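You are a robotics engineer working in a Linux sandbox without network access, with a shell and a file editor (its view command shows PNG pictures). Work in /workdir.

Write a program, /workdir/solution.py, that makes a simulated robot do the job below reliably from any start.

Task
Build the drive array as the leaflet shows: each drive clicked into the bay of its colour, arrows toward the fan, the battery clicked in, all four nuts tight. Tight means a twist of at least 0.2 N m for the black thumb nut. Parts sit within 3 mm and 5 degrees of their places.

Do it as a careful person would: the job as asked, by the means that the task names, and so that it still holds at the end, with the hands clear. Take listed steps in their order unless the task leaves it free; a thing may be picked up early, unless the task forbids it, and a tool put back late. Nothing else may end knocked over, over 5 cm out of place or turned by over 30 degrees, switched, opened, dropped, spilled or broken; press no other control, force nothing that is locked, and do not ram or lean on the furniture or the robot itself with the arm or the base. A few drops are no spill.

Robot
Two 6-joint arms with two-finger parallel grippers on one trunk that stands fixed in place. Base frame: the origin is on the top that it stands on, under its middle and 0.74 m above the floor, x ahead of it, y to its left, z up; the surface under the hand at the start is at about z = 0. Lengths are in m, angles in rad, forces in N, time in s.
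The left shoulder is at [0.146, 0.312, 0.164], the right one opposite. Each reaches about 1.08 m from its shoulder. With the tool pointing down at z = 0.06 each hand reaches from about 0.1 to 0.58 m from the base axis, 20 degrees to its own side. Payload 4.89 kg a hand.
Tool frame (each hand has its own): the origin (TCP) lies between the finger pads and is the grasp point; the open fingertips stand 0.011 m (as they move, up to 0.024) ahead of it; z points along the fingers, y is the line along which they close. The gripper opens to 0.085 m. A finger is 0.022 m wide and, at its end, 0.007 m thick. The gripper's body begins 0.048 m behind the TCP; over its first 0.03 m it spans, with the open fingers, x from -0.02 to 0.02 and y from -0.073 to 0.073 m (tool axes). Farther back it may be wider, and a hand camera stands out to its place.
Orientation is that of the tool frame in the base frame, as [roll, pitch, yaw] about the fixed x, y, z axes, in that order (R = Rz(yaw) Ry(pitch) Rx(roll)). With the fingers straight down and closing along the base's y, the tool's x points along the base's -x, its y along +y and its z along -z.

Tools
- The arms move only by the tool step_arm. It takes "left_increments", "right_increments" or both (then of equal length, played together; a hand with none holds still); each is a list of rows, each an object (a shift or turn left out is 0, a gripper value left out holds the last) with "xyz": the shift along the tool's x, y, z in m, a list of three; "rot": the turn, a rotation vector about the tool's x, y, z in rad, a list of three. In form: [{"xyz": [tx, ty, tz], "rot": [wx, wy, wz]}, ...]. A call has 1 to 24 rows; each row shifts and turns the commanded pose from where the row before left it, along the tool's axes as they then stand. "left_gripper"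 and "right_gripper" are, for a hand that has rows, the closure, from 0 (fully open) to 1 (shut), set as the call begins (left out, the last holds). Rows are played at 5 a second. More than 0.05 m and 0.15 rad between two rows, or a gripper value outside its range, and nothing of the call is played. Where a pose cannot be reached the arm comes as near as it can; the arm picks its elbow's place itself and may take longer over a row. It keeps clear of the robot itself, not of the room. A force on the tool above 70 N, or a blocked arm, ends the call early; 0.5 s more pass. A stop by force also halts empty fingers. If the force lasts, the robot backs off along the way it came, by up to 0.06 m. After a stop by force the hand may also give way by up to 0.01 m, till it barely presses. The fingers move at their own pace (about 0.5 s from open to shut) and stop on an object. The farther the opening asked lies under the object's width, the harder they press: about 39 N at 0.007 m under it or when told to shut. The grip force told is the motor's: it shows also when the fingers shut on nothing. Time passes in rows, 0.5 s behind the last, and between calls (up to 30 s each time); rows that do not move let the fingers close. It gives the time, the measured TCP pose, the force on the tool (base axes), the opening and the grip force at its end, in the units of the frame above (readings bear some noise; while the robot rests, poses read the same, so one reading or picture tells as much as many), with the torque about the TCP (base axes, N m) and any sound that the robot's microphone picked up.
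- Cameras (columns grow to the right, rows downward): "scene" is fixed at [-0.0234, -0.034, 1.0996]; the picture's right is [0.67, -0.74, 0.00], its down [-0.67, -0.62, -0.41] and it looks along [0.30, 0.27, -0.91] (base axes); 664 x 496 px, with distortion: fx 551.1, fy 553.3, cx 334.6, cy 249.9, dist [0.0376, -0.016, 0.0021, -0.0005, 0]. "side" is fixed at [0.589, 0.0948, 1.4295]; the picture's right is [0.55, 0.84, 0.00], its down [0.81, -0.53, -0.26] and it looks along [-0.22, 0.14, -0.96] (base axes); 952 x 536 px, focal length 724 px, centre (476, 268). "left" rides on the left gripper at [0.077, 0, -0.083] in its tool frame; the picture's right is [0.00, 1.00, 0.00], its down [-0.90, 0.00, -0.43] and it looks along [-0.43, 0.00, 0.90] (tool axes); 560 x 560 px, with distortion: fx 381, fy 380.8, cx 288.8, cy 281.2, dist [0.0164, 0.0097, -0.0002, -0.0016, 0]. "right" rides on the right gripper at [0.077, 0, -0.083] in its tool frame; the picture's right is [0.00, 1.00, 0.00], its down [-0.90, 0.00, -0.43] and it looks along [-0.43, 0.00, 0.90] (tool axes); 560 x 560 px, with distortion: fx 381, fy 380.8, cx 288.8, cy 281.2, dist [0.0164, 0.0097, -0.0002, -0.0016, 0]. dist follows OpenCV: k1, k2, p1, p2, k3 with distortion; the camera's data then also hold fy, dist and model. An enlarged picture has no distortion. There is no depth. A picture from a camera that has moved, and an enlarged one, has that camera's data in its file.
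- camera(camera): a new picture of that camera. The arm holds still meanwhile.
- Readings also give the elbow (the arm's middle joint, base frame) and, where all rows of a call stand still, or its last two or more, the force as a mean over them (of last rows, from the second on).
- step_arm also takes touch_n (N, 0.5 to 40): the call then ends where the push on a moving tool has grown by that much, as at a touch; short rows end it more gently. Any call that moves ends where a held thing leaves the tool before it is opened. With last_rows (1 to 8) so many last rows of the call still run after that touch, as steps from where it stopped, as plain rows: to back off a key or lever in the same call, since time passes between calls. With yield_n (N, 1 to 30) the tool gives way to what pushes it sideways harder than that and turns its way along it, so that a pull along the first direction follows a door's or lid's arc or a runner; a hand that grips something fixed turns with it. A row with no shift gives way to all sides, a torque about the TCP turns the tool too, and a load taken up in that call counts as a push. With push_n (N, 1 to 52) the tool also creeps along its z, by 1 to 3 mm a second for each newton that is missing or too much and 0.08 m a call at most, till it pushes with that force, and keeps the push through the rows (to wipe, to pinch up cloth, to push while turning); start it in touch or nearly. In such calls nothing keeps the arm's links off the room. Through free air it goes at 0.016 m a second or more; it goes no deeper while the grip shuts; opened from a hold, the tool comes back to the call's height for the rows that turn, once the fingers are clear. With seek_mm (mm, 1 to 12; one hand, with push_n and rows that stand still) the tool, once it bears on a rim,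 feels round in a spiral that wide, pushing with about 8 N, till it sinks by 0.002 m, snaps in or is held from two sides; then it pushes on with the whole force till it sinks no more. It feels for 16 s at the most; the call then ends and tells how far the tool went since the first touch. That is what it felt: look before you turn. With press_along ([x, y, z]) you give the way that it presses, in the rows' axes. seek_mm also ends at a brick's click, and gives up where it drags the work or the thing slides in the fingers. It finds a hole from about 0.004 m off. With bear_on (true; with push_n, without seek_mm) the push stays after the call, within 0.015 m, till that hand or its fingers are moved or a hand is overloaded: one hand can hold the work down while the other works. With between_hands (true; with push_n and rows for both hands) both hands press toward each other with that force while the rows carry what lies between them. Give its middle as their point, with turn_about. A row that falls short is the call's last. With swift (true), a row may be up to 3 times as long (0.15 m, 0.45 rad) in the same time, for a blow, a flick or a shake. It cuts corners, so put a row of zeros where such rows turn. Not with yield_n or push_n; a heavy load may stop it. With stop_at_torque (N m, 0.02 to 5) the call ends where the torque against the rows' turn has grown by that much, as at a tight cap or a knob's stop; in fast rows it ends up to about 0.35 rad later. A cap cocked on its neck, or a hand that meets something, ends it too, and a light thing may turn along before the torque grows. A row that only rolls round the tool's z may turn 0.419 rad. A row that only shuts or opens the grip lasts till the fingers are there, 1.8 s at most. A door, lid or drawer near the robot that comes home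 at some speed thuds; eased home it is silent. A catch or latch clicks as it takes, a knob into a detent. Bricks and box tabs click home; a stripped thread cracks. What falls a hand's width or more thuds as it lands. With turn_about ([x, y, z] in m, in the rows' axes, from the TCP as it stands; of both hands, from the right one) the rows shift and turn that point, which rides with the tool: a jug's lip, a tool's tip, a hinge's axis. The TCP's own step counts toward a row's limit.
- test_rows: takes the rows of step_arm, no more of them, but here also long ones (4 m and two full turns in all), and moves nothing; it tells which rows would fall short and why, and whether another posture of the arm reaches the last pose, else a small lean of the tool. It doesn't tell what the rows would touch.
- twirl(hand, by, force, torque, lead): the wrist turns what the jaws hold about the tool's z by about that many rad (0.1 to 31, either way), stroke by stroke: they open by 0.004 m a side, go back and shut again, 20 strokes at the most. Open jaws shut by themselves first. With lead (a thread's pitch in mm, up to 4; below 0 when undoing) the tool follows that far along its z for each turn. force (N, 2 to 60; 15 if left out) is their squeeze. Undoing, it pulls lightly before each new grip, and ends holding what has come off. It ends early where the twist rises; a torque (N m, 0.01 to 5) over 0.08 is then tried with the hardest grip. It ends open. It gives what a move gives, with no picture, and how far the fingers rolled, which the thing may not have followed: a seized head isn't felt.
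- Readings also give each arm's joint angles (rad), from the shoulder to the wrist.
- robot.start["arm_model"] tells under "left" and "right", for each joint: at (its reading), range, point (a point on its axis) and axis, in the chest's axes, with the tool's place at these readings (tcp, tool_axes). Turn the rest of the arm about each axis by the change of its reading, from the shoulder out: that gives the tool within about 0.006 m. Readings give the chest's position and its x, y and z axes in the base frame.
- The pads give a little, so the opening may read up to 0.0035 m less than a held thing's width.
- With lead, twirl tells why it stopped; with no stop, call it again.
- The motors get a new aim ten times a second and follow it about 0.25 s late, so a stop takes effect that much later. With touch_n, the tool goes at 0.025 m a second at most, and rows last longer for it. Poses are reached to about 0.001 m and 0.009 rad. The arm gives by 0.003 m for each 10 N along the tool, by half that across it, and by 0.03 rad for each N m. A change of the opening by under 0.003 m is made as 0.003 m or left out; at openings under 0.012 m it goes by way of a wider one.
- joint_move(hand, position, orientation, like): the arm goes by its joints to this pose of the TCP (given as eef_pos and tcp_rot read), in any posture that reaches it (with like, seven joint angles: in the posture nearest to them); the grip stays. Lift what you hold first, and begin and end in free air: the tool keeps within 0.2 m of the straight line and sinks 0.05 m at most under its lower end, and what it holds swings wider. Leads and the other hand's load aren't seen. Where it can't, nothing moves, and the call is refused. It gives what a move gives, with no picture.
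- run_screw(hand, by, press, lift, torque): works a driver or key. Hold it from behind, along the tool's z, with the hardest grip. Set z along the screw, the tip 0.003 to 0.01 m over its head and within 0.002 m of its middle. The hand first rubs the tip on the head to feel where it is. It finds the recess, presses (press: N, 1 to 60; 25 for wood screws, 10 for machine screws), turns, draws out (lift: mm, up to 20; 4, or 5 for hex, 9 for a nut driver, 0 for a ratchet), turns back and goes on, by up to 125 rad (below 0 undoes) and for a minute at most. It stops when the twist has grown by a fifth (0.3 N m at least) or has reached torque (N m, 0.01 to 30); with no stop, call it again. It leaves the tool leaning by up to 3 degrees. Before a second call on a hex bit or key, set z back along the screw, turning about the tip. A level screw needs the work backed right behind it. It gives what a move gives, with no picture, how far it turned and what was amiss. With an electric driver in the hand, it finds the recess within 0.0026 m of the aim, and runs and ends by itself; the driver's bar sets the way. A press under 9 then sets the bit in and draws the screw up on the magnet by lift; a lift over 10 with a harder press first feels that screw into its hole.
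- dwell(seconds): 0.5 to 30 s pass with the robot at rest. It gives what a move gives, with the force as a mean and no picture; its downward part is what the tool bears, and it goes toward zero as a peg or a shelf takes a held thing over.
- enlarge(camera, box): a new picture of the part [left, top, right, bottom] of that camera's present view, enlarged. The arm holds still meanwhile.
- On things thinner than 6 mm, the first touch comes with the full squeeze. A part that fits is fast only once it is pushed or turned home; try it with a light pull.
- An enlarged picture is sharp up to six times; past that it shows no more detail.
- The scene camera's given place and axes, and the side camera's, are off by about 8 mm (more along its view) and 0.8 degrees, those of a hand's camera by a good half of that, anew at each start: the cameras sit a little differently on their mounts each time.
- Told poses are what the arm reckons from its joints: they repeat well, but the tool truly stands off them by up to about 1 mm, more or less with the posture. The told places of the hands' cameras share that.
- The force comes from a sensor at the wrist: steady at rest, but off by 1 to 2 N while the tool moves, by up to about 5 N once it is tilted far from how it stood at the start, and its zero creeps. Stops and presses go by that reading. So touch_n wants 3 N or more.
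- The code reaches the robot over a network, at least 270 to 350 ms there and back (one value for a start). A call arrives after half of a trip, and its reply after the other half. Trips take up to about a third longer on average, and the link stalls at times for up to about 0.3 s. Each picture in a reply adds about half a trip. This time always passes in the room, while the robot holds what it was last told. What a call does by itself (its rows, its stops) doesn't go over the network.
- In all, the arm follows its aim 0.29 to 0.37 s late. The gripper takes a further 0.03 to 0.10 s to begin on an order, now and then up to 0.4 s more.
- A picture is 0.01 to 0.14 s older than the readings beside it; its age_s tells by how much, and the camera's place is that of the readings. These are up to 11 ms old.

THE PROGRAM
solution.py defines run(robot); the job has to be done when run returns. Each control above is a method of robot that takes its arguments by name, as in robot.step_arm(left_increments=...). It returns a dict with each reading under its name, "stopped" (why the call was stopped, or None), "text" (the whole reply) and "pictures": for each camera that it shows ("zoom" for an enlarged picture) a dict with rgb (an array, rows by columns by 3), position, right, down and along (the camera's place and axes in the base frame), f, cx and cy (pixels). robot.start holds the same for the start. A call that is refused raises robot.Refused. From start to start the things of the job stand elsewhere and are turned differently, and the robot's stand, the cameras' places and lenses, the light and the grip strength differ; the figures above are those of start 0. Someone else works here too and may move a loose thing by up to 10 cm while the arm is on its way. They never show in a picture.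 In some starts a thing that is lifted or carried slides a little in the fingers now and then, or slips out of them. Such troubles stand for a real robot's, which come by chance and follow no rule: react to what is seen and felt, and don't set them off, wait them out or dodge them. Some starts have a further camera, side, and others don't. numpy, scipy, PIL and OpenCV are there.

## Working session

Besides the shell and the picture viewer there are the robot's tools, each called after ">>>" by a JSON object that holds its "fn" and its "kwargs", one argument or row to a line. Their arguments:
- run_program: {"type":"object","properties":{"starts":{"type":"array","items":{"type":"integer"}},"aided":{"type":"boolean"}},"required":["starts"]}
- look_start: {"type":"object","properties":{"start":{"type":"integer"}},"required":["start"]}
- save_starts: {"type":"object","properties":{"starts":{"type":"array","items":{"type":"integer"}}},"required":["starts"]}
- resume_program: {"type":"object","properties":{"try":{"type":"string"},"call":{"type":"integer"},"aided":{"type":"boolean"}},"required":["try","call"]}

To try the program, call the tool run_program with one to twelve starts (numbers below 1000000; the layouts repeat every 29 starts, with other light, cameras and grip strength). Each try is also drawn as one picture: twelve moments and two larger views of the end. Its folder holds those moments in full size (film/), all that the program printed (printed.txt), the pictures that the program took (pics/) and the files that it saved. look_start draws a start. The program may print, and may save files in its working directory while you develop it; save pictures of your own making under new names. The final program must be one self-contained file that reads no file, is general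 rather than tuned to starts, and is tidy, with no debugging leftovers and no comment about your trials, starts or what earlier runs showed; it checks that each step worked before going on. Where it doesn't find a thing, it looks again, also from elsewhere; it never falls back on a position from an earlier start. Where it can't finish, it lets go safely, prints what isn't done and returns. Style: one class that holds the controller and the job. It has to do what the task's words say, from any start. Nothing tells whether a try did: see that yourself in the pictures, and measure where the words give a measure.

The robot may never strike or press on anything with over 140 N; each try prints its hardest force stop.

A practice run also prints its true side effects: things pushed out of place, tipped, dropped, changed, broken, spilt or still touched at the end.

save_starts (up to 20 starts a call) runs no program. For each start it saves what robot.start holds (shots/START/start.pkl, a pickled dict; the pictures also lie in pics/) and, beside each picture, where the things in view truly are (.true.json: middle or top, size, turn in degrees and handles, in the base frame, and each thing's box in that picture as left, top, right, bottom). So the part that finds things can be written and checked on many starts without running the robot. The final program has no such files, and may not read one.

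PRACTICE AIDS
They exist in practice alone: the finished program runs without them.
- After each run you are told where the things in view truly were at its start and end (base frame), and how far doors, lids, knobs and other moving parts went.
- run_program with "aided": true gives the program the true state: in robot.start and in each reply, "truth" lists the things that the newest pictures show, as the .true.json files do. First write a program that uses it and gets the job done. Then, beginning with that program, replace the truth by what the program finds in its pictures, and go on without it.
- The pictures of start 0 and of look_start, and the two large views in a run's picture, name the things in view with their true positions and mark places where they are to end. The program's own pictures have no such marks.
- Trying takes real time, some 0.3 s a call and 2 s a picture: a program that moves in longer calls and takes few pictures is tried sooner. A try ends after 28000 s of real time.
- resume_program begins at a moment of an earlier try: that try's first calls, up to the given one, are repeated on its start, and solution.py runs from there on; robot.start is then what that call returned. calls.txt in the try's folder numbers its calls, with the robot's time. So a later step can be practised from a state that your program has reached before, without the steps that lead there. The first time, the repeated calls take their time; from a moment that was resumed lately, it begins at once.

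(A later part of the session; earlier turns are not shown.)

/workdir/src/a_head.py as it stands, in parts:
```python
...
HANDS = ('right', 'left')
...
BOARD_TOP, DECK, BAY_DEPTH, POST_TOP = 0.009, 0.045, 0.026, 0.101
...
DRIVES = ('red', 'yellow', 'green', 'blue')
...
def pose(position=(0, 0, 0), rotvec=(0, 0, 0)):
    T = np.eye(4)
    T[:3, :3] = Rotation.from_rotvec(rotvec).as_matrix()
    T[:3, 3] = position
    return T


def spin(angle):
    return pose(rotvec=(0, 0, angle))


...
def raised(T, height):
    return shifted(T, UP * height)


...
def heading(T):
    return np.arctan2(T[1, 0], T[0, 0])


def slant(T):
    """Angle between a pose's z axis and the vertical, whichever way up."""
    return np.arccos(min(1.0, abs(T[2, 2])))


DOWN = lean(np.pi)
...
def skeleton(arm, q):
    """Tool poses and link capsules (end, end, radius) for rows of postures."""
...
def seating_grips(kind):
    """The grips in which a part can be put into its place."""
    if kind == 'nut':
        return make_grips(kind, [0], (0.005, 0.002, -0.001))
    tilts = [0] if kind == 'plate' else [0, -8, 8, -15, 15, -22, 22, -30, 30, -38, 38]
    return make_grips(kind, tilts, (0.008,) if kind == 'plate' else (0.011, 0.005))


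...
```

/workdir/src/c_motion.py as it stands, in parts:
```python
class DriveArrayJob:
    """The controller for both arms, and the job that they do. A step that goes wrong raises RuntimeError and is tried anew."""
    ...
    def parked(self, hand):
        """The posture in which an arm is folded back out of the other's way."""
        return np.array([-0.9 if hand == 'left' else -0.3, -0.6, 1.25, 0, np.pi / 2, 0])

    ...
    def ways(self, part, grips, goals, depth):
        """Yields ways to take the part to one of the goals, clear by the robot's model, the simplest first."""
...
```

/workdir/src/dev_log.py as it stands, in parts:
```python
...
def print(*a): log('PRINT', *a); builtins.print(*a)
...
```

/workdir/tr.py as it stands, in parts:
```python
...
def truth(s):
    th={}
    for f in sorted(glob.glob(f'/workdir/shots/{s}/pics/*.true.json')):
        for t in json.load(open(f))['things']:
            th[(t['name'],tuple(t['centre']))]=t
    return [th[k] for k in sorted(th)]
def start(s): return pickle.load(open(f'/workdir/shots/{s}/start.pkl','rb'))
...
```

```bash
cd /workdir && cat src/e_job.py src/f_run.py src/dev_log.py
```

```text
    # ------------------------------------------------------------ handling a part

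    def take(self, part, way):
        """Checks from above that the part is still there, grips it and lifts it."""
        part.pose, grip = way.source, way.grip
        if not self.travel(backed(part.pose @ grip.pose, self.hover(part)), grip.gap):
            self.shunned.append(part.pose @ grip.pose)
            raise RuntimeError('the hand cannot get over it')
        views, solids = [self.photo(self.surroundings(part, 0.012))], self.solids(part)
        starts = [part.pose @ pose(shift) for shift in ((0, 0, 0), (0.002, 0.002, 0), (-0.002, -0.002, 0), (0.002, -0.002, 0), (-0.002, 0.002, 0))]
        score, T = best_fit(views, SHAPES[part.kind], starts, (0.002, 0.002, 0.001, 0.015, 0.015, 0.05), solids, 0.003)
        if score < 0.55 or (part.kind in DRIVES and slant(T) < 0.5 and apart(T, right_way(views, part.kind, T, solids))[1] > 1):
            raise RuntimeError('it is not where it was')
        part.pose, take = T, T @ grip.pose
        self.settle(backed(take, 0.035), (0, 0, 0.02))
        goal = shifted(self.aim[self.hand], take[:3, 3] - backed(take, 0.035)[:3, 3])
        if not self.glide(goal, stride=0.005, touch_n=5, rest=1):
            self.shunned.append(take)
            if apart(self.tool(), take)[0] > 0.003:
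                raise RuntimeError('the fingers met something on their way down')
            self.rise(0.002)
        self.follow([], 0, rest=4)
        if abs(self.opening() - grip.width) > 0.0025:
            self.follow([], grip.gap, rest=3)
            raise RuntimeError('the fingers did not get hold of it')
        nominal = inverse(grip.pose)
        part.in_hand = shifted(nominal, ((inverse(self.tool()) @ T)[:3, 3] - nominal[:3, 3]) * (1, 0, 1))
        part.grip, part.source, self.held = grip, T, part
        self.rise(LIFT, stride=0.02, rest=0)

    def measure(self, points):
        """Finds how the held part sits in the fingers, where it may have slid; returns the view."""
        part = self.held
        view = self.photo(np.r_[self.surroundings(part, 0.012), points])
        expected = view.tool @ part.in_hand
        closing = np.abs(expected[:3, :3].T @ view.tool[:3, 1])
        give = np.r_[0.0007 * closing + (0.0007 if part.kind == 'plate' else 0.002) * (1 - closing), 0.008 + 0.03 * closing]
        form, solids = SHAPES[part.kind], self.solids(part)
        score, T = best_fit([view], form, [raised(expected, -slide) for slide in np.arange(-1, 6) * 0.0025], give, solids, 0.002)
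        if score < 0.62:
            chance, axis = np.random.default_rng(0), view.tool[:3, 1]
            starts = [view.tool @ pose(chance.normal(0, 0.003, 3) * (1, 0, 1) + (0, 0, 0.015)) @ lean(chance.normal(0, 0.12)) @
                      pose((0, 0, -0.015)) @ inverse(view.tool) @ raised(expected, -0.004) for _ in range(40)]
            score, T = best_fit([view], form, [T] + starts, 3 * give, solids, 0.003)
        if score > 0.45:
            part.in_hand, part.pose = inverse(view.tool) @ T, T
        return view

    def foot_height(self, part, goal):
        """How high the held part is over its goal."""
        return (self.tool() @ part.in_hand)[2, 3] - goal[2, 3]

    def release(self):
        gap, self.held = min(self.held.grip.width + 0.007, OPEN), None
        self.follow([], gap, rest=3)

    def set_down(self, goals):
        """Sets the held part down at the first of the goals that the hand can get to, or else where it came from."""
        part = self.held
        goals = [*goals, part.source]
        puts = np.array(goals) @ inverse(part.in_hand)
        room = self.clearance(self.hand, raised(puts, 0.002), min(part.grip.width + 0.007, OPEN), self.obstacles(part))
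        for k in [*np.flatnonzero(room[:-1] > -0.002)[:8], -1]:
            if self.travel(raised(puts[k], LIFT)):
                self.measure(np.empty((0, 3)))
                self.settle(raised(goals[k] @ inverse(part.in_hand), 0.012))
                break
        self.rise(-self.foot_height(part, goals[k]) - 0.008, stride=0.003, touch_n=3.5)
        self.release()
        part.sure = False
        self.glide(backed(self.aim[self.hand], 0.05), stride=0.02)

    def turn_up(self, part):
        """Sets a part that cannot be taken straight to its place down on a free spot: upright, or at least a quarter turn nearer to that."""
        for stances in ([np.eye(4)], [lean(np.pi / 2), lean(-np.pi / 2)] if part.pose[2, 2] < -0.3 else []):
            goals = self.resting_places(part, stances)
            if way := self.choose(part, turning_grips(part.kind, part.pose), goals, 0.015):
                self.take(part, way)
                self.set_down([goals[way.goal], *goals])
                return
        raise RuntimeError('no grip on it is in reach')

    def target(self, part, seat, view):
        """Where the part belongs, going by a view from above that place."""
        if part.kind in BAYS or part.kind == 'sleeve':
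            self.track_chassis(view)
        goal = self.chassis @ seat
        if part.kind in ROUND:
            top = self.chassis @ pose((*seat[:2, 3], POST_TOP))
            starts = [top @ pose((x, y, 0)) for x, y in itertools.product((-0.0015, 0, 0.0015), repeat=2)]
            score, T = best_fit([view], SHAPES['post'], starts, (0.002, 0.002, 0.0003, 0.003, 0.003, 0.01), self.solids(), 0.001)
            if score > 0.4:
                goal = shifted(goal, (T - top)[:3, 3] * (1, 1, 0))
        return goal

    def feel_in(self):
        """Lets the hand feel for the opening under the part that it has set on the rim."""
        down = (-self.tool()[2, :3]).tolist()
        self.note(self.robot.step_arm(**{self.hand + '_increments': [{}] * 3}, push_n=9, seek_mm=4, press_along=down))
        self.aim[self.hand] = self.tool()

    def enter(self, part, seat, depth):
        """Lines the held part up with its bay or post and lowers it till it is surely in; returns its goal."""
        kind, foot = part.kind, pose((0, 0, -SIZES[part.kind][2] / 2))
        height, inside = (0.04, 0.0035) if kind in ROUND else (0.02, 0.0025)
        for attempt in range(5):
            over = raised(self.chassis @ seat @ inverse(part.in_hand), depth + height)
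            if not (self.glide(over) if attempt else self.travel(over)):
                raise RuntimeError('the hand cannot get to its place')
            mouth = raised(self.chassis @ seat @ foot, depth)
            view = self.measure(box_points(mouth, (0.03, 0.03, 0.02) if kind == 'nut' else (0.13, 0.11, 0.01)))
            if kind == 'nut' and (slant(part.in_hand) > 0.06 or abs(part.in_hand[0, 3]) > 0.0025):
                raise RuntimeError('it sits askew in the fingers')
            goal = self.target(part, seat, view)
            self.settle(raised(goal @ inverse(part.in_hand), depth + 0.006), (part.in_hand @ foot)[:3, 3])
            self.rise(-0.015, stride=0.002, touch_n=4)
            if self.foot_height(part, goal) > depth - inside and attempt >= (2 if kind in BAYS else 1 if kind != 'nut' else 0):
                self.feel_in()
            if self.foot_height(part, goal) < depth - inside:
                return goal
            self.rise(0.012, rest=0)
        raise RuntimeError('it does not go in')

    def offset(self, part):
        """Looks at a part that has been let go in its place, and tells how it stands off that; None if it is not there."""
        view = self.photo(self.surroundings(part, 0.015 if part.kind == 'nut' else 0.045))
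        if part.kind in BAYS or part.kind == 'sleeve':
            self.track_chassis(view)
        home = self.chassis @ part.seat
        twists = (0, 0.17, 0.35) if part.kind == 'nut' else (0,)
        starts = [raised(home, height) @ spin(twist) for height in (0, 0.003, 0.006, 0.01) for twist in twists]
        give = (0.0015, 0.0015, 0.003, 0.02, 0.02, 0.2 if part.kind == 'nut' else 0.02)
        score, T = best_fit([view], SHAPES[part.kind], starts, give, self.solids(part), 0.002)
        return inverse(home) @ T if score > 0.5 else None

    def press(self, part):
        """Presses a seated part home from above with the shut fingers."""
        above = self.aim[self.hand].copy()
        top = apply(part.pose, (0, 0, HANDLE_TOP if part.kind == 'plate' else SIZES[part.kind][2] / 2))
        above = shifted(above, top + 0.012 * UP - apply(above, (0, 0, finger_lead(0))))
        self.follow([], 0, rest=3)
        self.glide(above)
        self.rise(-0.025, stride=0.003, touch_n=32 if part.kind in CLICKING else 12, rest=3)
        self.rise(0.045, gap=SIZES[part.kind][1] + 0.012 if part.kind != 'plate' else 0.04)

    def push_home(self, part, goal):
        """Pushes the entered part down, lets it go, and checks that it has clicked and sits in its place."""
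        clicks, self.heard = part.kind in CLICKING, ''
        for _ in range(2):
            self.rise(-self.foot_height(part, goal) - (0.011 if clicks else 0.002), stride=0.004, touch_n=30 if clicks else 15, rest=3)
            if self.foot_height(part, goal) < 0.008:
                break
        self.rise(self.tool()[2, 3] - self.aim[self.hand][2, 3] + 0.0005, rest=1)
        self.release()
        self.rise(self.hover(part) + 0.01)
        for last in (False, False, True):
            offset = self.offset(part)
            if offset is None:
                break
            if np.linalg.norm(offset[:3, 3]) < 0.0025 and slant(offset) < 0.06 and (last or not clicks or 'snap' in self.heard):
                return
            if not last:
                self.press(part)
        raise RuntimeError('it does not sit in its place')

    def tighten(self, part):
        """Runs the entered nut down its post and tightens it."""
        self.held, offset = None, None
        for by in (6, 25, 25, 25, 12):
            self.note(self.robot.twirl(hand=self.hand, by=by, lead=PITCH_MM, torque=NUT_TORQUE))
            self.aim[self.hand] = self.tool()
            tight = 'rose to the torque' in self.now['text']
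            self.rise(0.02, gap=0.04)
            offset = self.offset(part)
            if offset is None:
                raise RuntimeError('it has come off its post')
            if tight and offset[2, 3] < 0.002:
                self.rise(0.04)
                return
            nut = self.chassis @ part.seat @ offset
            around = pose(nut[:3, 3]) @ spin(heading(self.tool() @ DOWN)) @ DOWN @ pose((0, 0, 0.004 - finger_lead(0.026)))
            self.settle(around, (0, 0, 0.02))
        raise RuntimeError('it does not get tight')

    def install(self, part):
        """Takes a part to its place and returns True, or sets it down better for the next attempt."""
        seats, depth = self.seats(part.kind)
        way = self.choose(part, seating_grips(part.kind), [self.chassis @ seat for seat in seats], depth)
        if way is None:
            self.turn_up(part)
            return False
        seat = seats[way.goal]
        if part.kind == 'plate' and self.travel(raised(self.chassis @ seat @ way.grip.pose, 0.15), OPEN):
            self.track_chassis(self.photo(box_points(self.chassis @ pose((0, 0, 0.05)), (0.15, 0.29, 0.1))))
        self.take(part, way)
        goal = self.enter(part, seat, depth)
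        part.seat = seat
        if part.kind == 'nut':
            self.tighten(part)
        else:
            self.push_home(part, goal)
        part.pose = self.chassis @ seat
        return True

    def recover(self, part):
        """Frees the hand after a mishap and finds out where the part is now."""
        part.seat = None
        if self.held:
            self.rise(0.02)
            self.set_down(self.resting_places(part, [np.eye(4)]))
        else:
            self.glide(backed(self.aim[self.hand], 0.04), stride=0.02)
            self.look_again(part)

    # ------------------------------------------------------------ the job

    def prepare(self):
        for self.hand in HANDS:
            self.withdraw()
        self.change_hands()
        self.find_chassis()
        self.calibrate()
        self.scan(*self.survey(), dict.fromkeys(sum(STEPS, ())))
        self.change_hands()
        self.calibrate()

    def do_step(self, kinds):
        """Installs the parts of one step of the leaflet; one that gives trouble waits till after the others."""
        waiting = list(kinds)
        for _ in range(3 * len(kinds) + 8):
            if waiting[0] == 'nut' and not any(part.kind == 'nut' and part.sure for part in self.parts):
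                self.scan(*self.survey(), ['nut'])
            part = self.find(waiting[0])
            if part is None:
                raise RuntimeError(f'no loose part is to be found for: {waiting[0]}')
            try:
                if self.install(part):
                    waiting.pop(0)
            except RuntimeError as trouble:
                print(f'{part.kind}: {trouble}')
                waiting.append(waiting.pop(0))
                try:
                    self.recover(part)
                except RuntimeError:
                    self.recover(part)
            if not waiting:
                return
        raise RuntimeError('too many attempts have failed')

    def work(self):
        try:
            self.prepare()
            for kinds in STEPS:
                self.do_step(kinds)
            print('The drive array is built.')
        except (RuntimeError, self.robot.Refused) as trouble:
            missing = list(sum(STEPS, ()))
            for part in self.parts:
                if part.seat is not None:
                    missing.remove(part.kind)
            print(f'Stopped: {trouble}. Not done: {", ".join(missing)}.')
        if self.held:
            self.set_down([])
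        self.rise(0.08)


def run(robot):
    DriveArrayJob(robot).work()


import pickle, time, traceback, builtins
LOG = open('log.txt', 'w')
def log(*a): builtins.print(*a, file=LOG, flush=True)
def print(*a): log('PRINT', *a); builtins.print(*a)
def fmt(v, k=1, d=1): return '[' + ' '.join('%.*f' % (d, x * k) for x in v) + ']'
def ftp(T): return fmt(T[:3, 3], 1000) + ' y%.1f t%.1f' % (np.degrees(heading(T)), np.degrees(np.arccos(np.clip(T[2, 2], -1, 1))))
STACK = []
class Spy:
    def __init__(s, robot):
        s.r = robot; s.start = robot.start; s.Refused = robot.Refused; s.n = 0; s.job = None; s.index = []; s.clock = 0
    def __getattr__(s, name):
        def call(**k):
            j = s.job; h = j.hand
            if name == 'twirl' and QUICK and k['by'] > 6: k['by'] = 1
            r = getattr(s.r, name)(**k); s.n += 1
            if name in ('camera', 'enlarge'):
                s.index.append(dict(n=s.n, name=name, tag='/'.join(STACK), hand=h, tool=j.tool(), gap=j.opening(), truth=r.get('truth'), correction=j.correction[h], chassis=j.chassis, bench=j.bench,
                                    parts=[{a: b for a, b in vars(p).items() if a != 'grip'} for p in j.parts], held=[p is j.held for p in j.parts]))
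                log(s.n, 'pic', '/'.join(STACK[1:]), k.get('box'))
            elif name == 'test_rows':
                if 'fall short' in r['text']: log(s.n, 'TEST', r['text'][:260].replace('\n', '|'))
            else:
                ex = [l for l in r['text'].split('\n') if not l.startswith(('left_', 'right_', 'chest', 'clock', 'left joints', 'right joints', 'head pan'))]
                ex = ' | '.join(ex).replace('the force on the tool changed by as much as was asked; the commanded pose now lies on the row\'s line, as far along as the tool got', 'TOUCH')
                o = ' '.join(f'{a}={np.round(b, 2)}' for a, b in k.items() if not a.endswith('increments') and a not in ('hand', 'press_along'))
                s.clock = r['clock']
                log(s.n, name[:4], h[0].upper(), '%.0fs' % r['clock'], fmt(r[h + '_eef_pos'], 1000), fmt(np.array(r[h + '_tcp_rot']) % (2 * np.pi) - [np.pi, 0, 0] - 2 * np.pi * (np.array(r[h + '_tcp_rot']) < 0) * [0, 1, 1], 57.296),
                    'F', fmt(r.get(h + '_mean force', r[h + '_force'])), 'g%.1f' % (r[h + '_finger_gap'] * 1000), o.replace(h + '_gripper', 'c'), ex)
            return r
        return call
    def save(s): pickle.dump(s.index, open('index.pkl', 'wb'))
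def trace(name):
    f = getattr(DriveArrayJob, name)
    def g(self, *a, **k):
        kind = next((getattr(x, 'kind', x) for x in a if isinstance(x, (str, Record))), '')
        STACK.append(name + (' ' + kind if isinstance(kind, str) and kind else ''))
        if name in ('install', 'turn_up', 'recover', 'inspect'): log('=====', name, kind, ftp(a[0].pose)); self.robot.save()
        try:
            r = f(self, *a, **k)
        finally:
            STACK.pop()
        if name == 'choose': log('WAY', r and '%s cost %.2f gap %.0f grip %s take %s put %s' % (r.hand, r.cost, r.grip.gap * 1000, ftp(r.grip.pose @ DOWN), ftp(r.path[0] @ DOWN), ftp(r.path[-1] @ DOWN)))
        if name == 'measure': log('INHAND', ftp(self.held.in_hand), 'moved', fmt((self.held.in_hand - inverse(self.held.grip.pose))[:3, 3], 1000))
        if name == 'offset': log('OFFSET', r is not None and ftp(r))
        if name == 'target': log('GOAL', ftp(r))
        if name == 'sightings': log('SIGHT', kind, '; '.join('%.2f %s' % (s, ftp(T)) for s, T in r))
        if name == 'inspect': log('INSPECT', r, ftp(a[0].pose))
        if name == 'calibrate': log('CAL', fmt(np.concatenate(step_between(np.eye(4), self.correction[self.hand])), 1000), ftp(self.chassis))
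        return r
    setattr(DriveArrayJob, name, g)
for n in 'prepare calibrate survey find_chassis sightings inspect look_again install turn_up recover choose take measure set_down target enter offset press push_home tighten track_chassis'.split(): trace(n)
_best = best_fit
def best_fit(views, form, starts, *a):
    r = _best(views, form, starts, *a)
    if STACK and STACK[-1].split()[0] in ('take', 'measure', 'target', 'offset', 'track_chassis'):
        log('  fit', STACK[-1], next(k for k in SHAPES if SHAPES[k] is form), '%.2f' % r[0], ftp(r[1]), 'from first start', fmt((r[1] - starts[0])[:3, 3], 1000))
    return r
_nut = fit_nut
def fit_nut(*a):
    r = _nut(*a); log('  fit nut %.2f' % r[0], len(a[0]), 'views'); return r
def run(robot):
    spy = Spy(robot); j = DriveArrayJob(spy); spy.job = j
    try: j.work()
    except Exception: log(traceback.format_exc()); print('EXC', traceback.format_exc()[-400:])
    spy.save(); log('cpu', time.process_time(), 'clock', spy.clock)
```

```bash
cd /workdir; cat fake.py; cat t2.py; cat fk.sh; cat lg.sh; cat tr.py; cat dv.py; cat ds.py; ls runs
```

```text
# kinematic stand-in for the robot, for catching plain errors offline
import numpy as np
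from scipy.spatial.transform import Rotation as Rot
from tr import start,truth
class Fake:
    class Refused(Exception): pass
    def __init__(s,n):
        s.start=dict(start(n)); s.truth=truth(n); s.start['truth']=s.truth; s.now=dict(s.start); s.t=0
    def step_arm(s,**k):
        h='left' if 'left_increments' in k else 'right'; s.now=dict(s.now)
        p=np.array(s.now[h+'_eef_pos']); R=Rot.from_euler('xyz',s.now[h+'_tcp_rot']); rows=k[h+'_increments']; assert 1<=len(rows)<=24
        for r in rows:
            x=np.array(r.get('xyz',[0,0,0.])); w=np.array(r.get('rot',[0,0,0.])); assert np.linalg.norm(x)<=.05 and np.linalg.norm(w)<=.15,r
            p=p+R.apply(x); R=R*Rot.from_rotvec(w)
        s.t+=len(rows)*.2+.9; s.now.update({h+'_eef_pos':p.tolist(),h+'_tcp_rot':R.as_euler('xyz').tolist(),'clock':s.t,'text':'','stopped':None})
        if h+'_gripper' in k: s.now[h+'_finger_gap']=max(.013,.085*(1-k[h+'_gripper']))
        return s.now
    def twirl(s,**k): return s.now
    def test_rows(s,**k): return {'text':''}
    def camera(s,camera): return {'pictures':{camera:s.start['pictures'][camera]},'truth':s.truth}
    def enlarge(s,camera,box): return s.camera(camera)
import sys,time
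for f in ('a_head','b_vision','c_motion'): exec(open(f'src/{f}.py').read())
from tr import *
np.set_printoptions(precision=2,suppress=True,linewidth=150)
KIND={'yellow drive':'yellow','blue drive':'blue','red drive':'red','green drive':'green','orange battery':'battery','black fan cassette':'fan','white dust filter':'filter','silver top plate':'plate','silver sleeve':'sleeve','black thumb nut':'nut'}
def tpose(t):
    k=KIND[t['name']]; c=np.array(t['centre'])
    if k=='plate': c[2]-=0.0185
    return pose(c)@spin(np.radians(t['yaw'])+np.pi/2)
if __name__=='__main__':
 for s in map(int,sys.argv[1:]):
    j=DriveArrayJob(Record(start=start(s))); T=truth(s); j.hand='right'
    g=[t for t in T if t['name']=='white dust filter'][0]['centre']
    j.bench=pose((g[0]-.1475,g[1]+.255,0)); j.chassis=raised(j.bench,DECK)
    j.parts=[Record(kind=KIND[t['name']],pose=tpose(t),tilt=t['tilt']) for t in T if t['name'] in KIND]
    for p in j.parts:
        if p.kind in DRIVES or p.kind=='plate': p.pose[:3,:3]=np.eye(3)
    out=[];t0=time.time()
    for k in ['battery','yellow','blue','red','green','fan','filter','sleeve','plate','nut']:
        for i,p in enumerate([p for p in j.parts if p.kind==k]):
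            p.post=POSTS[i]; goals,depth=j.seats(p)
            w=next(j.plans(p,j.grips(k),[j.chassis@g for g in goals],depth),None)
            if w is None: out.append(f'{k}:NONE{p.pose[:3,3]}'); p.pose=j.chassis@goals[0]
            else:
                tk=p.pose@w.grip; out.append('%s:%s%d/%d'%(k[:2],w.hand[0].upper(),np.degrees(heading(w.goal@w.grip@DOWN)),np.degrees(slant(tk)))); j.hand=w.hand; p.pose=w.goal
    print(s,j.bench[:2,3],' '.join(out),'%.1fs'%(time.time()-t0))
cd /workdir/tmp; for s in "$@"; do python -c "
import sys; sys.path.insert(0,'..')
import solution,fake
solution.run(fake.Fake($s))"; grep -c pic log.txt; grep -E "NO|LOST|cpu|Error" log.txt; tail -4 log.txt | cut -c1-100; done
sed -e 's/ right t / /; s/ left t / L /' -e 's/\] \[-\?3\.1[34][0-9]*, -\?0\.0[0-9]*, /] y/' -e 's/ \[\]$//' -e '/^STOP/d' -e 's/(right hand): the force on the tool changed by as much as was asked; the commanded pose now lies on the row.s line, as far along as the tool got/TOUCH/' -e 's/, / /g' "$1"
import json,glob,sys,pickle,numpy as np
def truth(s):
    th={}
    for f in sorted(glob.glob(f'/workdir/shots/{s}/pics/*.true.json')):
        for t in json.load(open(f))['things']:
            th[(t['name'],tuple(t['centre']))]=t
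    return [th[k] for k in sorted(th)]
def start(s): return pickle.load(open(f'/workdir/shots/{s}/start.pkl','rb'))
if __name__=='__main__':
  for s in range(31):
    T=truth(s); st=start(s)
    y=[t for t in T if t['name']=='yellow drive']
    print('==',s,list(st['pictures'])[3:],len(T), 'L',st['left_eef_pos'],'R',st['right_eef_pos'])
    for nm in ['yellow drive','blue drive','red drive','green drive','orange battery','black fan cassette','white dust filter','silver top plate','silver sleeve','black thumb nut']:
        print('    ',nm[-14:].ljust(14),'; '.join('%.3f %.3f %.3f y%d t%d'%(*t['centre'],t['yaw'],t['tilt']) for t in T if t['name']==nm))
import os,time,sys
for f in ('a_head','b_vision','b2_shapes','b3_search'): 
    if not os.path.exists(f'/workdir/src/{f}.py'): continue
    exec(open(f'/workdir/src/{f}.py').read())
import ds,pickle
from sheet import sheet
from tr import truth,start
np.set_printoptions(precision=1,suppress=True,linewidth=170)
RUNS=[0,2,4,5,9,10,13,14,15,17,21,22]
KIND={'yellow drive':'yellow','blue drive':'blue','red drive':'red','green drive':'green','orange battery':'battery','black fan cassette':'fan','white dust filter':'filter','silver top plate':'plate','silver sleeve':'sleeve','black thumb nut':'nut'}
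def tpose(t):
    k=KIND[t['name']]; c=np.array(t['centre'])
    if k=='plate': c[2]-=0.0185
    return pose(c)@spin(np.radians(t['yaw'])+np.pi/2)
def chassis_true(s):
    g=[t for t in truth(s%29) if t['name']=='white dust filter'][0]['centre']
    return pose((np.round((g[0]-.1475-.0275)/.05)*.05+.0275,g[1]+.255,DECK))
CAL=pickle.load(open('/workdir/v/cal.pkl','rb')) if os.path.exists('/workdir/v/cal.pkl') else {}
def views(s,tag,cal=True,run='008'):
    out=[]
    for i in ds.load(f'{run}_start{s}',tag):
        p=i['pic']
        if 'dist' in p:
            K=np.array([[p['f'],0,p['cx']-.5],[0,p['fy'],p['cy']-.5],[0,0,1]]); K2=K.copy(); K2[1,1]=p['f']
            p['rgb']=cv2.undistort(p['rgb'],K,np.array(p['dist']),None,K2)
        v=make_view(p,CAL[s,i['hand']] if cal else np.eye(4),np.c_[apply(i['tool'],hand_balls(i['gap'])[3:,:3]),hand_balls(i['gap'])[3:,3]])
        v.i=i; out.append(v)
    return out

def draw(v,form,T,solids=(),col=(0,255,0),im=None,k=2,mask=False):
    if im is None:
        im=v.i['pic']['rgb'].astype(np.float32); im=(255*(im/255)**0.6).astype(np.uint8)[...,::-1].copy()
        if mask: im[~v.clear,2]=np.minimum(im[~v.clear,2].astype(int)+60,255)
        im=cv2.resize(im,None,fx=k,fy=k,interpolation=cv2.INTER_CUBIC)
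    p,a,w=visible_edges(v,form,T,solids)
    for q,ww in zip(project(v,apply(T,p)),w): cv2.circle(im,((q+.5)*k*16-8).round().astype(int).tolist(),24,col if ww==1 else (255,0,255),-1,cv2.LINE_AA,4)
    return im
def tr_of(v,kind,near=None):
    c=[t for t in v.i['truth'] if KIND.get(t['name'])==kind]
    if not c: return None
    if near is None: return min(c,key=lambda t:np.linalg.norm(project(v,tpose(t)[:3,3])-280))
    return min(c,key=lambda t:np.linalg.norm(tpose(t)[:3,3]-near))
import pickle,glob,json,cv2,numpy as np
def load(run,tag=None):
    I=pickle.load(open(f'/workdir/runs/{run}/index.pkl','rb')); F=[f for f in sorted(glob.glob(f'/workdir/runs/{run}/pics/*.png'),key=lambda f:int(f.split('/')[-1].split('_')[0])) if '/000_' not in f]
    out=[]
    for i,f in zip(I,F):
        if tag is None or i['tag'].startswith(tag):
            p=json.load(open(f[:-3]+'json')); p['rgb']=cv2.imread(f)[...,::-1].copy(); i['pic']=p; i['file']=f; out.append(i)
    return out
003_start1
004_start1
005_start1
006_start1
006_start14
006_start15
006_start4
007_start1
008_start0
008_start10
008_start13
008_start14
008_start15
008_start17
008_start2
008_start21
008_start22
008_start4
008_start5
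008_start9
```

```bash
cd /workdir && cat > t2.py <<'EOF'
import sys,time
for f in ('a_head','b_vision','b2_shapes','b3_search','c_motion','d_look','e_job'): pass
exec(''.join(open(f'src/{f}.py').read() for f in ('a_head','b_vision','b2_shapes','b3_search','c_motion','d_look','e_job')))
from tr import *
np.set_printoptions(precision=3,suppress=True,linewidth=150)
KIND={'yellow drive':'yellow','blue drive':'blue','red drive':'red','green drive':'green','orange battery':'battery','black fan cassette':'fan','white dust filter':'filter','silver top plate':'plate','silver sleeve':'sleeve','black thumb nut':'nut'}
def tpose(t):
    k=KIND[t['name']]; c=np.array(t['centre'])
    if k=='plate': c[2]-=0.0185
    return pose(c)@spin(np.radians(t['yaw'])+np.pi/2)
def chassis_true(s):
    g=[t for t in truth(s%29) if t['name']=='white dust filter'][0]['centre']
    return pose((np.round((g[0]-.1475-.0275)/.05)*.05+.0275,g[1]+.255,DECK))
def setup(s):
    j=DriveArrayJob(Record(start=start(s))); T=truth(s); j.hand='left'
    j.chassis=chassis_true(s); j.bench=raised(j.chassis,-DECK)
    j.parts=[Record(kind=KIND[t['name']],pose=tpose(t),tilt=t['tilt'],seat=None,sure=True) for t in T if t['name'] in KIND]
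    for p in j.parts:
        if p.kind in DRIVES or p.kind=='plate': p.pose[:3,:3]=np.eye(3)
    for h in HANDS: j.aim[h]=skeleton(j.arms[h],j.parked(h))[0][0]
    return j
if __name__=='__main__':
 for s in map(int,sys.argv[1:]):
    j=setup(s)
    out=[];t0=time.time()
    for k in ['battery','yellow','blue','red','green','fan','filter','sleeve','plate','nut']:
        for i,p in enumerate([p for p in j.parts if p.kind==k]):
            seats,depth=j.seats(k); t1=time.time()
            w=next(j.ways(p,seating_grips(k),[j.chassis@g for g in seats],depth),None)
            if w is None: out.append(f'{k}:NONE{(p.pose[:3,3]-j.bench[:3,3])}t{p.tilt}'); p.seat=seats[0]
            else:
                out.append('%s:%s%d/%d'%(k[:2],w.hand[0].upper(),np.degrees(heading(w.path[-1]@DOWN)),np.degrees(slant(w.path[0])))); j.hand=w.hand; p.seat=seats[w.goal]
            if time.time()-t1>3: out[-1]+='(%.0fs)'%(time.time()-t1)
            p.pose=j.chassis@p.seat
    print(s,j.bench[:2,3],' '.join(out),'%.1fs'%(time.time()-t0),flush=True)
EOF
export OMP_NUM_THREADS=1; (python t2.py $(seq 0 14) > tmp/p1.txt 2>&1 & python t2.py $(seq 15 28) > tmp/p2.txt 2>&1; wait); cat tmp/p1.txt tmp/p2.txt
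```

```text
0 [0.278 0.24 ] ba:L180/0 ye:L0/0 bl:L0/8 re:L0/22 gr:L0/30 fa:L0/0 fi:L0/0 sl:L0/0(6s) sl:L-45/0(5s) sl:L-90/0(4s) sl:L180/8(3s) pl:L-90/0 nu:R44/0 nu:R44/0 nu:R45/0 nu:R45/0 30.2s
1 [0.228 0.09 ] ba:L0/0 ye:L0/8 bl:R0/0 re:R0/0 gr:R180/0 fa:R0/0 fi:R0/0 sl:R89/0(6s) sl:R89/0(5s) sl:R45/0(4s) sl:R89/0(3s) pl:R89/0 nu:R45/0 nu:R45/0 nu:R44/0 nu:R45/0 30.7s
2 [0.228 0.09 ] ba:L0/0 ye:L0/8 bl:R0/0 re:R0/0 gr:R180/0 fa:R0/0 fi:R0/0 sl:R89/0(5s) sl:R89/0(4s) sl:R45/0 sl:R89/0 pl:R89/0 nut:NONE[-0.203 -0.261  0.008]t0 nu:R44/0 nu:R180/0 nu:R45/0 25.8s
3 [0.278 0.09 ] ba:L0/0 ye:L0/0 bl:L0/0 re:L0/8 gr:L0/8 fa:L0/0 fi:L0/0 sl:L0/0(5s) sl:L0/0(4s) sl:L-45/0(4s) sl:L-90/0 pl:L-90/0 nut:NONE[-0.129 -0.35   0.008]t0 nu:L-90/0 nu:L-45/0 nu:L-45/0 27.4s
4 [0.228 0.09 ] ba:L180/0 ye:L0/8 bl:R0/0 re:R0/0 gr:R180/0 fa:R0/0 fi:R0/0 sl:R89/0(5s) sl:R89/0(5s) sl:R45/0(3s) sl:R89/0 pl:R89/0 nu:R44/0 nu:R45/0 nut:NONE[-0.115 -0.13   0.008]t0 nu:R45/0 25.6s
5 [0.278 0.24 ] ba:L180/0 ye:L0/0 bl:L0/8 re:L0/22 gr:L0/30 fa:L0/0 fi:L0/0 sl:L0/0(5s) sl:L-45/0(5s) sl:L-90/0(3s) sl:L180/8 pl:L-90/0 nu:L0/0 nu:L-45/0 nu:L-45/0 nu:R89/0 28.0s
6 [0.228 0.09 ] ba:L0/0 ye:L0/8 bl:R0/0 re:R0/0 gr:R180/0 fa:R0/0 fi:R0/0 sl:R89/0(5s) sl:R89/0(4s) sl:R45/0 sl:R89/0 pl:R89/0 nu:R45/0 nu:R44/0 nu:R44/0 nu:R89/0 28.6s
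7 [0.228 0.09 ] ba:L0/0 ye:L0/8 bl:R0/0 re:R0/0 gr:R180/0 fa:R0/0 fi:R0/0 sl:R89/0(5s) sl:R89/0(4s) sl:R45/0 sl:R89/0 pl:R89/0 nu:R0/0 nut:NONE[-0.085 -0.311  0.01 ]t17 nut:NONE[-0.067 -0.36   0.01 ]t19 nu:R89/0 26.6s
8 [0.228 0.09 ] ba:L0/0 ye:L0/8 bl:R0/0 re:R0/0 gr:R180/0 fa:R0/0 fi:R0/0 sl:R89/0(4s) sl:R89/0(3s) sl:R45/0 sl:R89/0 pl:R89/0 nut:NONE[-0.178 -0.286  0.008]t0 nu:R44/0 nut:NONE[ 0.053 -0.354  0.008]t0 nu:R44/0 23.8s
9 [0.228 0.09 ] ba:L0/0 ye:L0/8 bl:R0/0 re:R0/0 gr:R180/0 fa:R0/0 fi:R0/0 sl:R89/0(5s) sl:R89/0(4s) sl:R45/0(3s) sl:R89/0 pl:R89/0 nut:NONE[-0.13  -0.313  0.008]t0 nut:NONE[-0.03  -0.332  0.017]t0 nu:R45/0 nu:R45/0 26.2s
10 [0.278 0.24 ] ba:L180/0 ye:L0/0 bl:L0/8 re:L0/22 gr:L0/30 fa:L0/0 fi:L0/0 sl:L0/0(4s) sl:L-45/0(3s) sl:L-90/0 sl:L180/8 pl:L-90/0 nu:L0/0 nu:L-45/0 nu:L0/0 nu:R44/0 21.1s
11 [0.228 0.09 ] ba:L0/0 ye:L0/8 bl:R0/0 re:R0/0 gr:R180/0 fa:R0/0 fi:R0/0 sl:R89/0(4s) sl:R89/0(3s) sl:R45/0 sl:R89/0 pl:R89/0 nut:NONE[-0.21  -0.287  0.008]t0 nut:NONE[-0.157 -0.286  0.008]t0 nu:R0/0 nu:R44/0 19.9s
12 [0.228 0.09 ] ba:L0/0 ye:L0/8 bl:R0/0 re:R0/0 gr:R180/0 fa:R0/0 fi:R0/0 sl:R89/0(4s) sl:R89/0(3s) sl:R45/0 sl:R89/0 pl:R89/0 nut:NONE[-0.175 -0.303  0.008]t0 nu:R44/0 nu:R44/0 nu:R44/0 21.2s
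13 [0.228 0.09 ] ba:L0/8 ye:L0/8 bl:R0/0 re:R0/0 gr:R180/0 fa:R0/0 fi:R0/0 sl:R89/0(4s) sl:R89/0(4s) sl:R45/0(3s) sl:R89/0 pl:R89/0 nut:NONE[-0.191 -0.295  0.008]t0 nut:NONE[-0.083 -0.304  0.01 ]t20 nu:R44/0 nu:R44/0 21.8s
14 [0.278 0.19 ] ba:L0/8 ye:L0/8 bl:L0/0 re:L0/15 gr:L0/22 fa:L0/0 fi:L0/0 sl:L0/0(4s) sl:L-45/0(4s) sl:L-90/0 sl:L180/0 pl:L-90/0 nu:L-45/0 nu:L-45/0 nu:L45/0 nu:L45/0 23.1s
15 [0.228 0.14 ] ba:L180/0 ye:R0/0 bl:R180/0 re:R180/0 gr:R180/0 fa:R0/0 fi:R0/0 sl:R89/0(6s) sl:R89/0(4s) sl:R45/0(4s) sl:R89/0(3s) pl:R89/0 nut:NONE[-0.124 -0.234  0.008]t0 nu:R45/0 nu:R45/0 nu:R44/0 31.1s
16 [0.228 0.09 ] ba:L0/0 ye:L0/8 bl:R0/0 re:R0/0 gr:R180/0 fa:R0/0 fi:R0/0 sl:R89/0(5s) sl:R89/0(4s) sl:R45/0(4s) sl:R89/0 pl:R89/0 nut:NONE[-0.193 -0.271  0.008]t0 nut:NONE[-0.111 -0.261  0.008]t0 nut:NONE[-0.093 -0.138  0.008]t0 nut:NONE[-0.056 -0.298  0.017]t0 27.3s
17 [0.278 0.14 ] ba:L0/0 ye:L0/0 bl:L0/8 re:L0/8 gr:L0/8 fa:L0/0 fi:L0/0 sl:L0/0(5s) sl:L-45/0(4s) sl:L-45/0(3s) sl:L-90/0 pl:L-90/0 nu:L0/0 nu:L-45/0 nu:L-45/0 nu:L0/0 25.5s
18 [0.278 0.19 ] ba:L0/8 ye:L0/8 bl:L0/0 re:L0/15 gr:L0/22 fa:L0/0 fi:L0/0 sl:L0/0(4s) sl:L-45/0(4s) sl:L-90/0(3s) sl:L180/0(3s) pl:L-90/0 nu:L-45/0 nu:L-45/0 nu:L0/0 nu:L45/0 26.5s
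19 [0.228 0.09 ] ba:L0/0 ye:L0/8 bl:R0/0 re:R0/0 gr:R180/0 fa:R0/0 fi:R0/0 sl:R89/0(6s) sl:R89/0(4s) sl:R45/0(3s) sl:R89/0(3s) pl:R89/0 nut:NONE[-0.175 -0.325  0.008]t0 nu:R44/0 nu:R44/0 nu:R44/0 28.2s
20 [0.278 0.24 ] ba:L180/0 ye:L0/0 bl:L0/8 re:L0/22 gr:L0/30 fa:L0/0 fi:L0/0 sl:L0/0(5s) sl:L-45/0(4s) sl:L-90/0(3s) sl:L180/8(3s) pl:L-90/0 nu:L0/0 nu:L-45/0 nu:L-45/0 nut:NONE[ 0.033 -0.358  0.008]t0 27.7s
21 [0.278 0.24 ] ba:L180/0 ye:L0/0 bl:L0/8 re:L0/22 gr:L0/30 fa:L0/0 fi:L0/0 sl:L0/0(5s) sl:L-45/0(4s) sl:L-90/0(3s) sl:L180/8 pl:L-90/0 nu:L-45/0 nu:L-45/0 nu:L0/0 nu:R44/0 27.8s
22 [0.278 0.19 ] ba:L0/8 ye:L0/8 bl:L0/0 re:L0/15 gr:L0/22 fa:L0/0 fi:L0/0 sl:L0/0(5s) sl:L-45/0(3s) sl:L-90/0(3s) sl:L180/0 pl:L-90/0 nu:L-45/0 nu:L45/0 nu:L-45/0 nu:L45/0 25.5s
23 [0.228 0.09 ] ba:L0/0 ye:L0/8 bl:R0/0 re:R0/0 gr:R180/0 fa:R0/0 fi:R0/0 sl:R89/0(4s) sl:R89/0(3s) sl:R45/0(3s) sl:R89/0 pl:R89/0 nu:R44/0 nut:NONE[-0.104 -0.143  0.008]t0 nu:R-45/0 20.8s
24 [0.228 0.09 ] ba:L0/0 ye:L0/8 bl:R0/0 re:R0/0 gr:R180/0 fa:R0/0 fi:R0/0 sl:R89/0(5s) sl:R89/0(4s) sl:R45/0 sl:R89/0 pl:R89/0 nu:R135/0 nut:NONE[-0.062 -0.339  0.017]t0 nu:R44/0 nut:NONE[ 0.197 -0.353  0.008]t0 24.4s
25 [0.278 0.09 ] ba:L0/0 ye:L0/0 bl:L0/0 re:L0/8 gr:L0/8 fa:L0/0 fi:L0/0 sl:L0/0(4s) sl:L0/0(4s) sl:L-45/0 sl:L-90/0 pl:L-90/0 nut:NONE[-0.154 -0.284  0.008]t0 nu:L-45/0 nu:L0/0 nu:L-45/0 23.1s
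26 [0.278 0.24 ] ba:L180/0 ye:L0/0 bl:L0/8 re:L0/22 gr:L0/30 fa:L0/0 fi:L0/0 sl:L0/0(4s) sl:L-45/0(4s) sl:L-90/0 sl:L180/8 pl:L-90/0 nu:L0/0 nu:L-45/0 nu:L-45/0 nu:R45/0 21.7s
27 [0.228 0.09 ] ba:L0/0 ye:L0/8 bl:R0/0 re:R0/0 gr:R180/0 fa:R0/0 fi:R0/0 sl:R89/0(4s) sl:R89/0(3s) sl:R45/0 sl:R89/0 pl:R89/0 nut:NONE[-0.214 -0.348  0.008]t0 nu:R44/0 nu:R89/0 nu:R44/0 21.1s
28 [0.228 0.09 ] ba:L0/0 ye:L0/8 bl:R0/0 re:R0/0 gr:R180/0 fa:R0/0 fi:R0/0 sl:R89/0(4s) sl:R89/0(3s) sl:R45/0 sl:R89/0 pl:R89/0 nu:R44/0 nut:NONE[-0.016 -0.35   0.01 ]t19 nu:R44/0 nu:R45/0 21.4s
```

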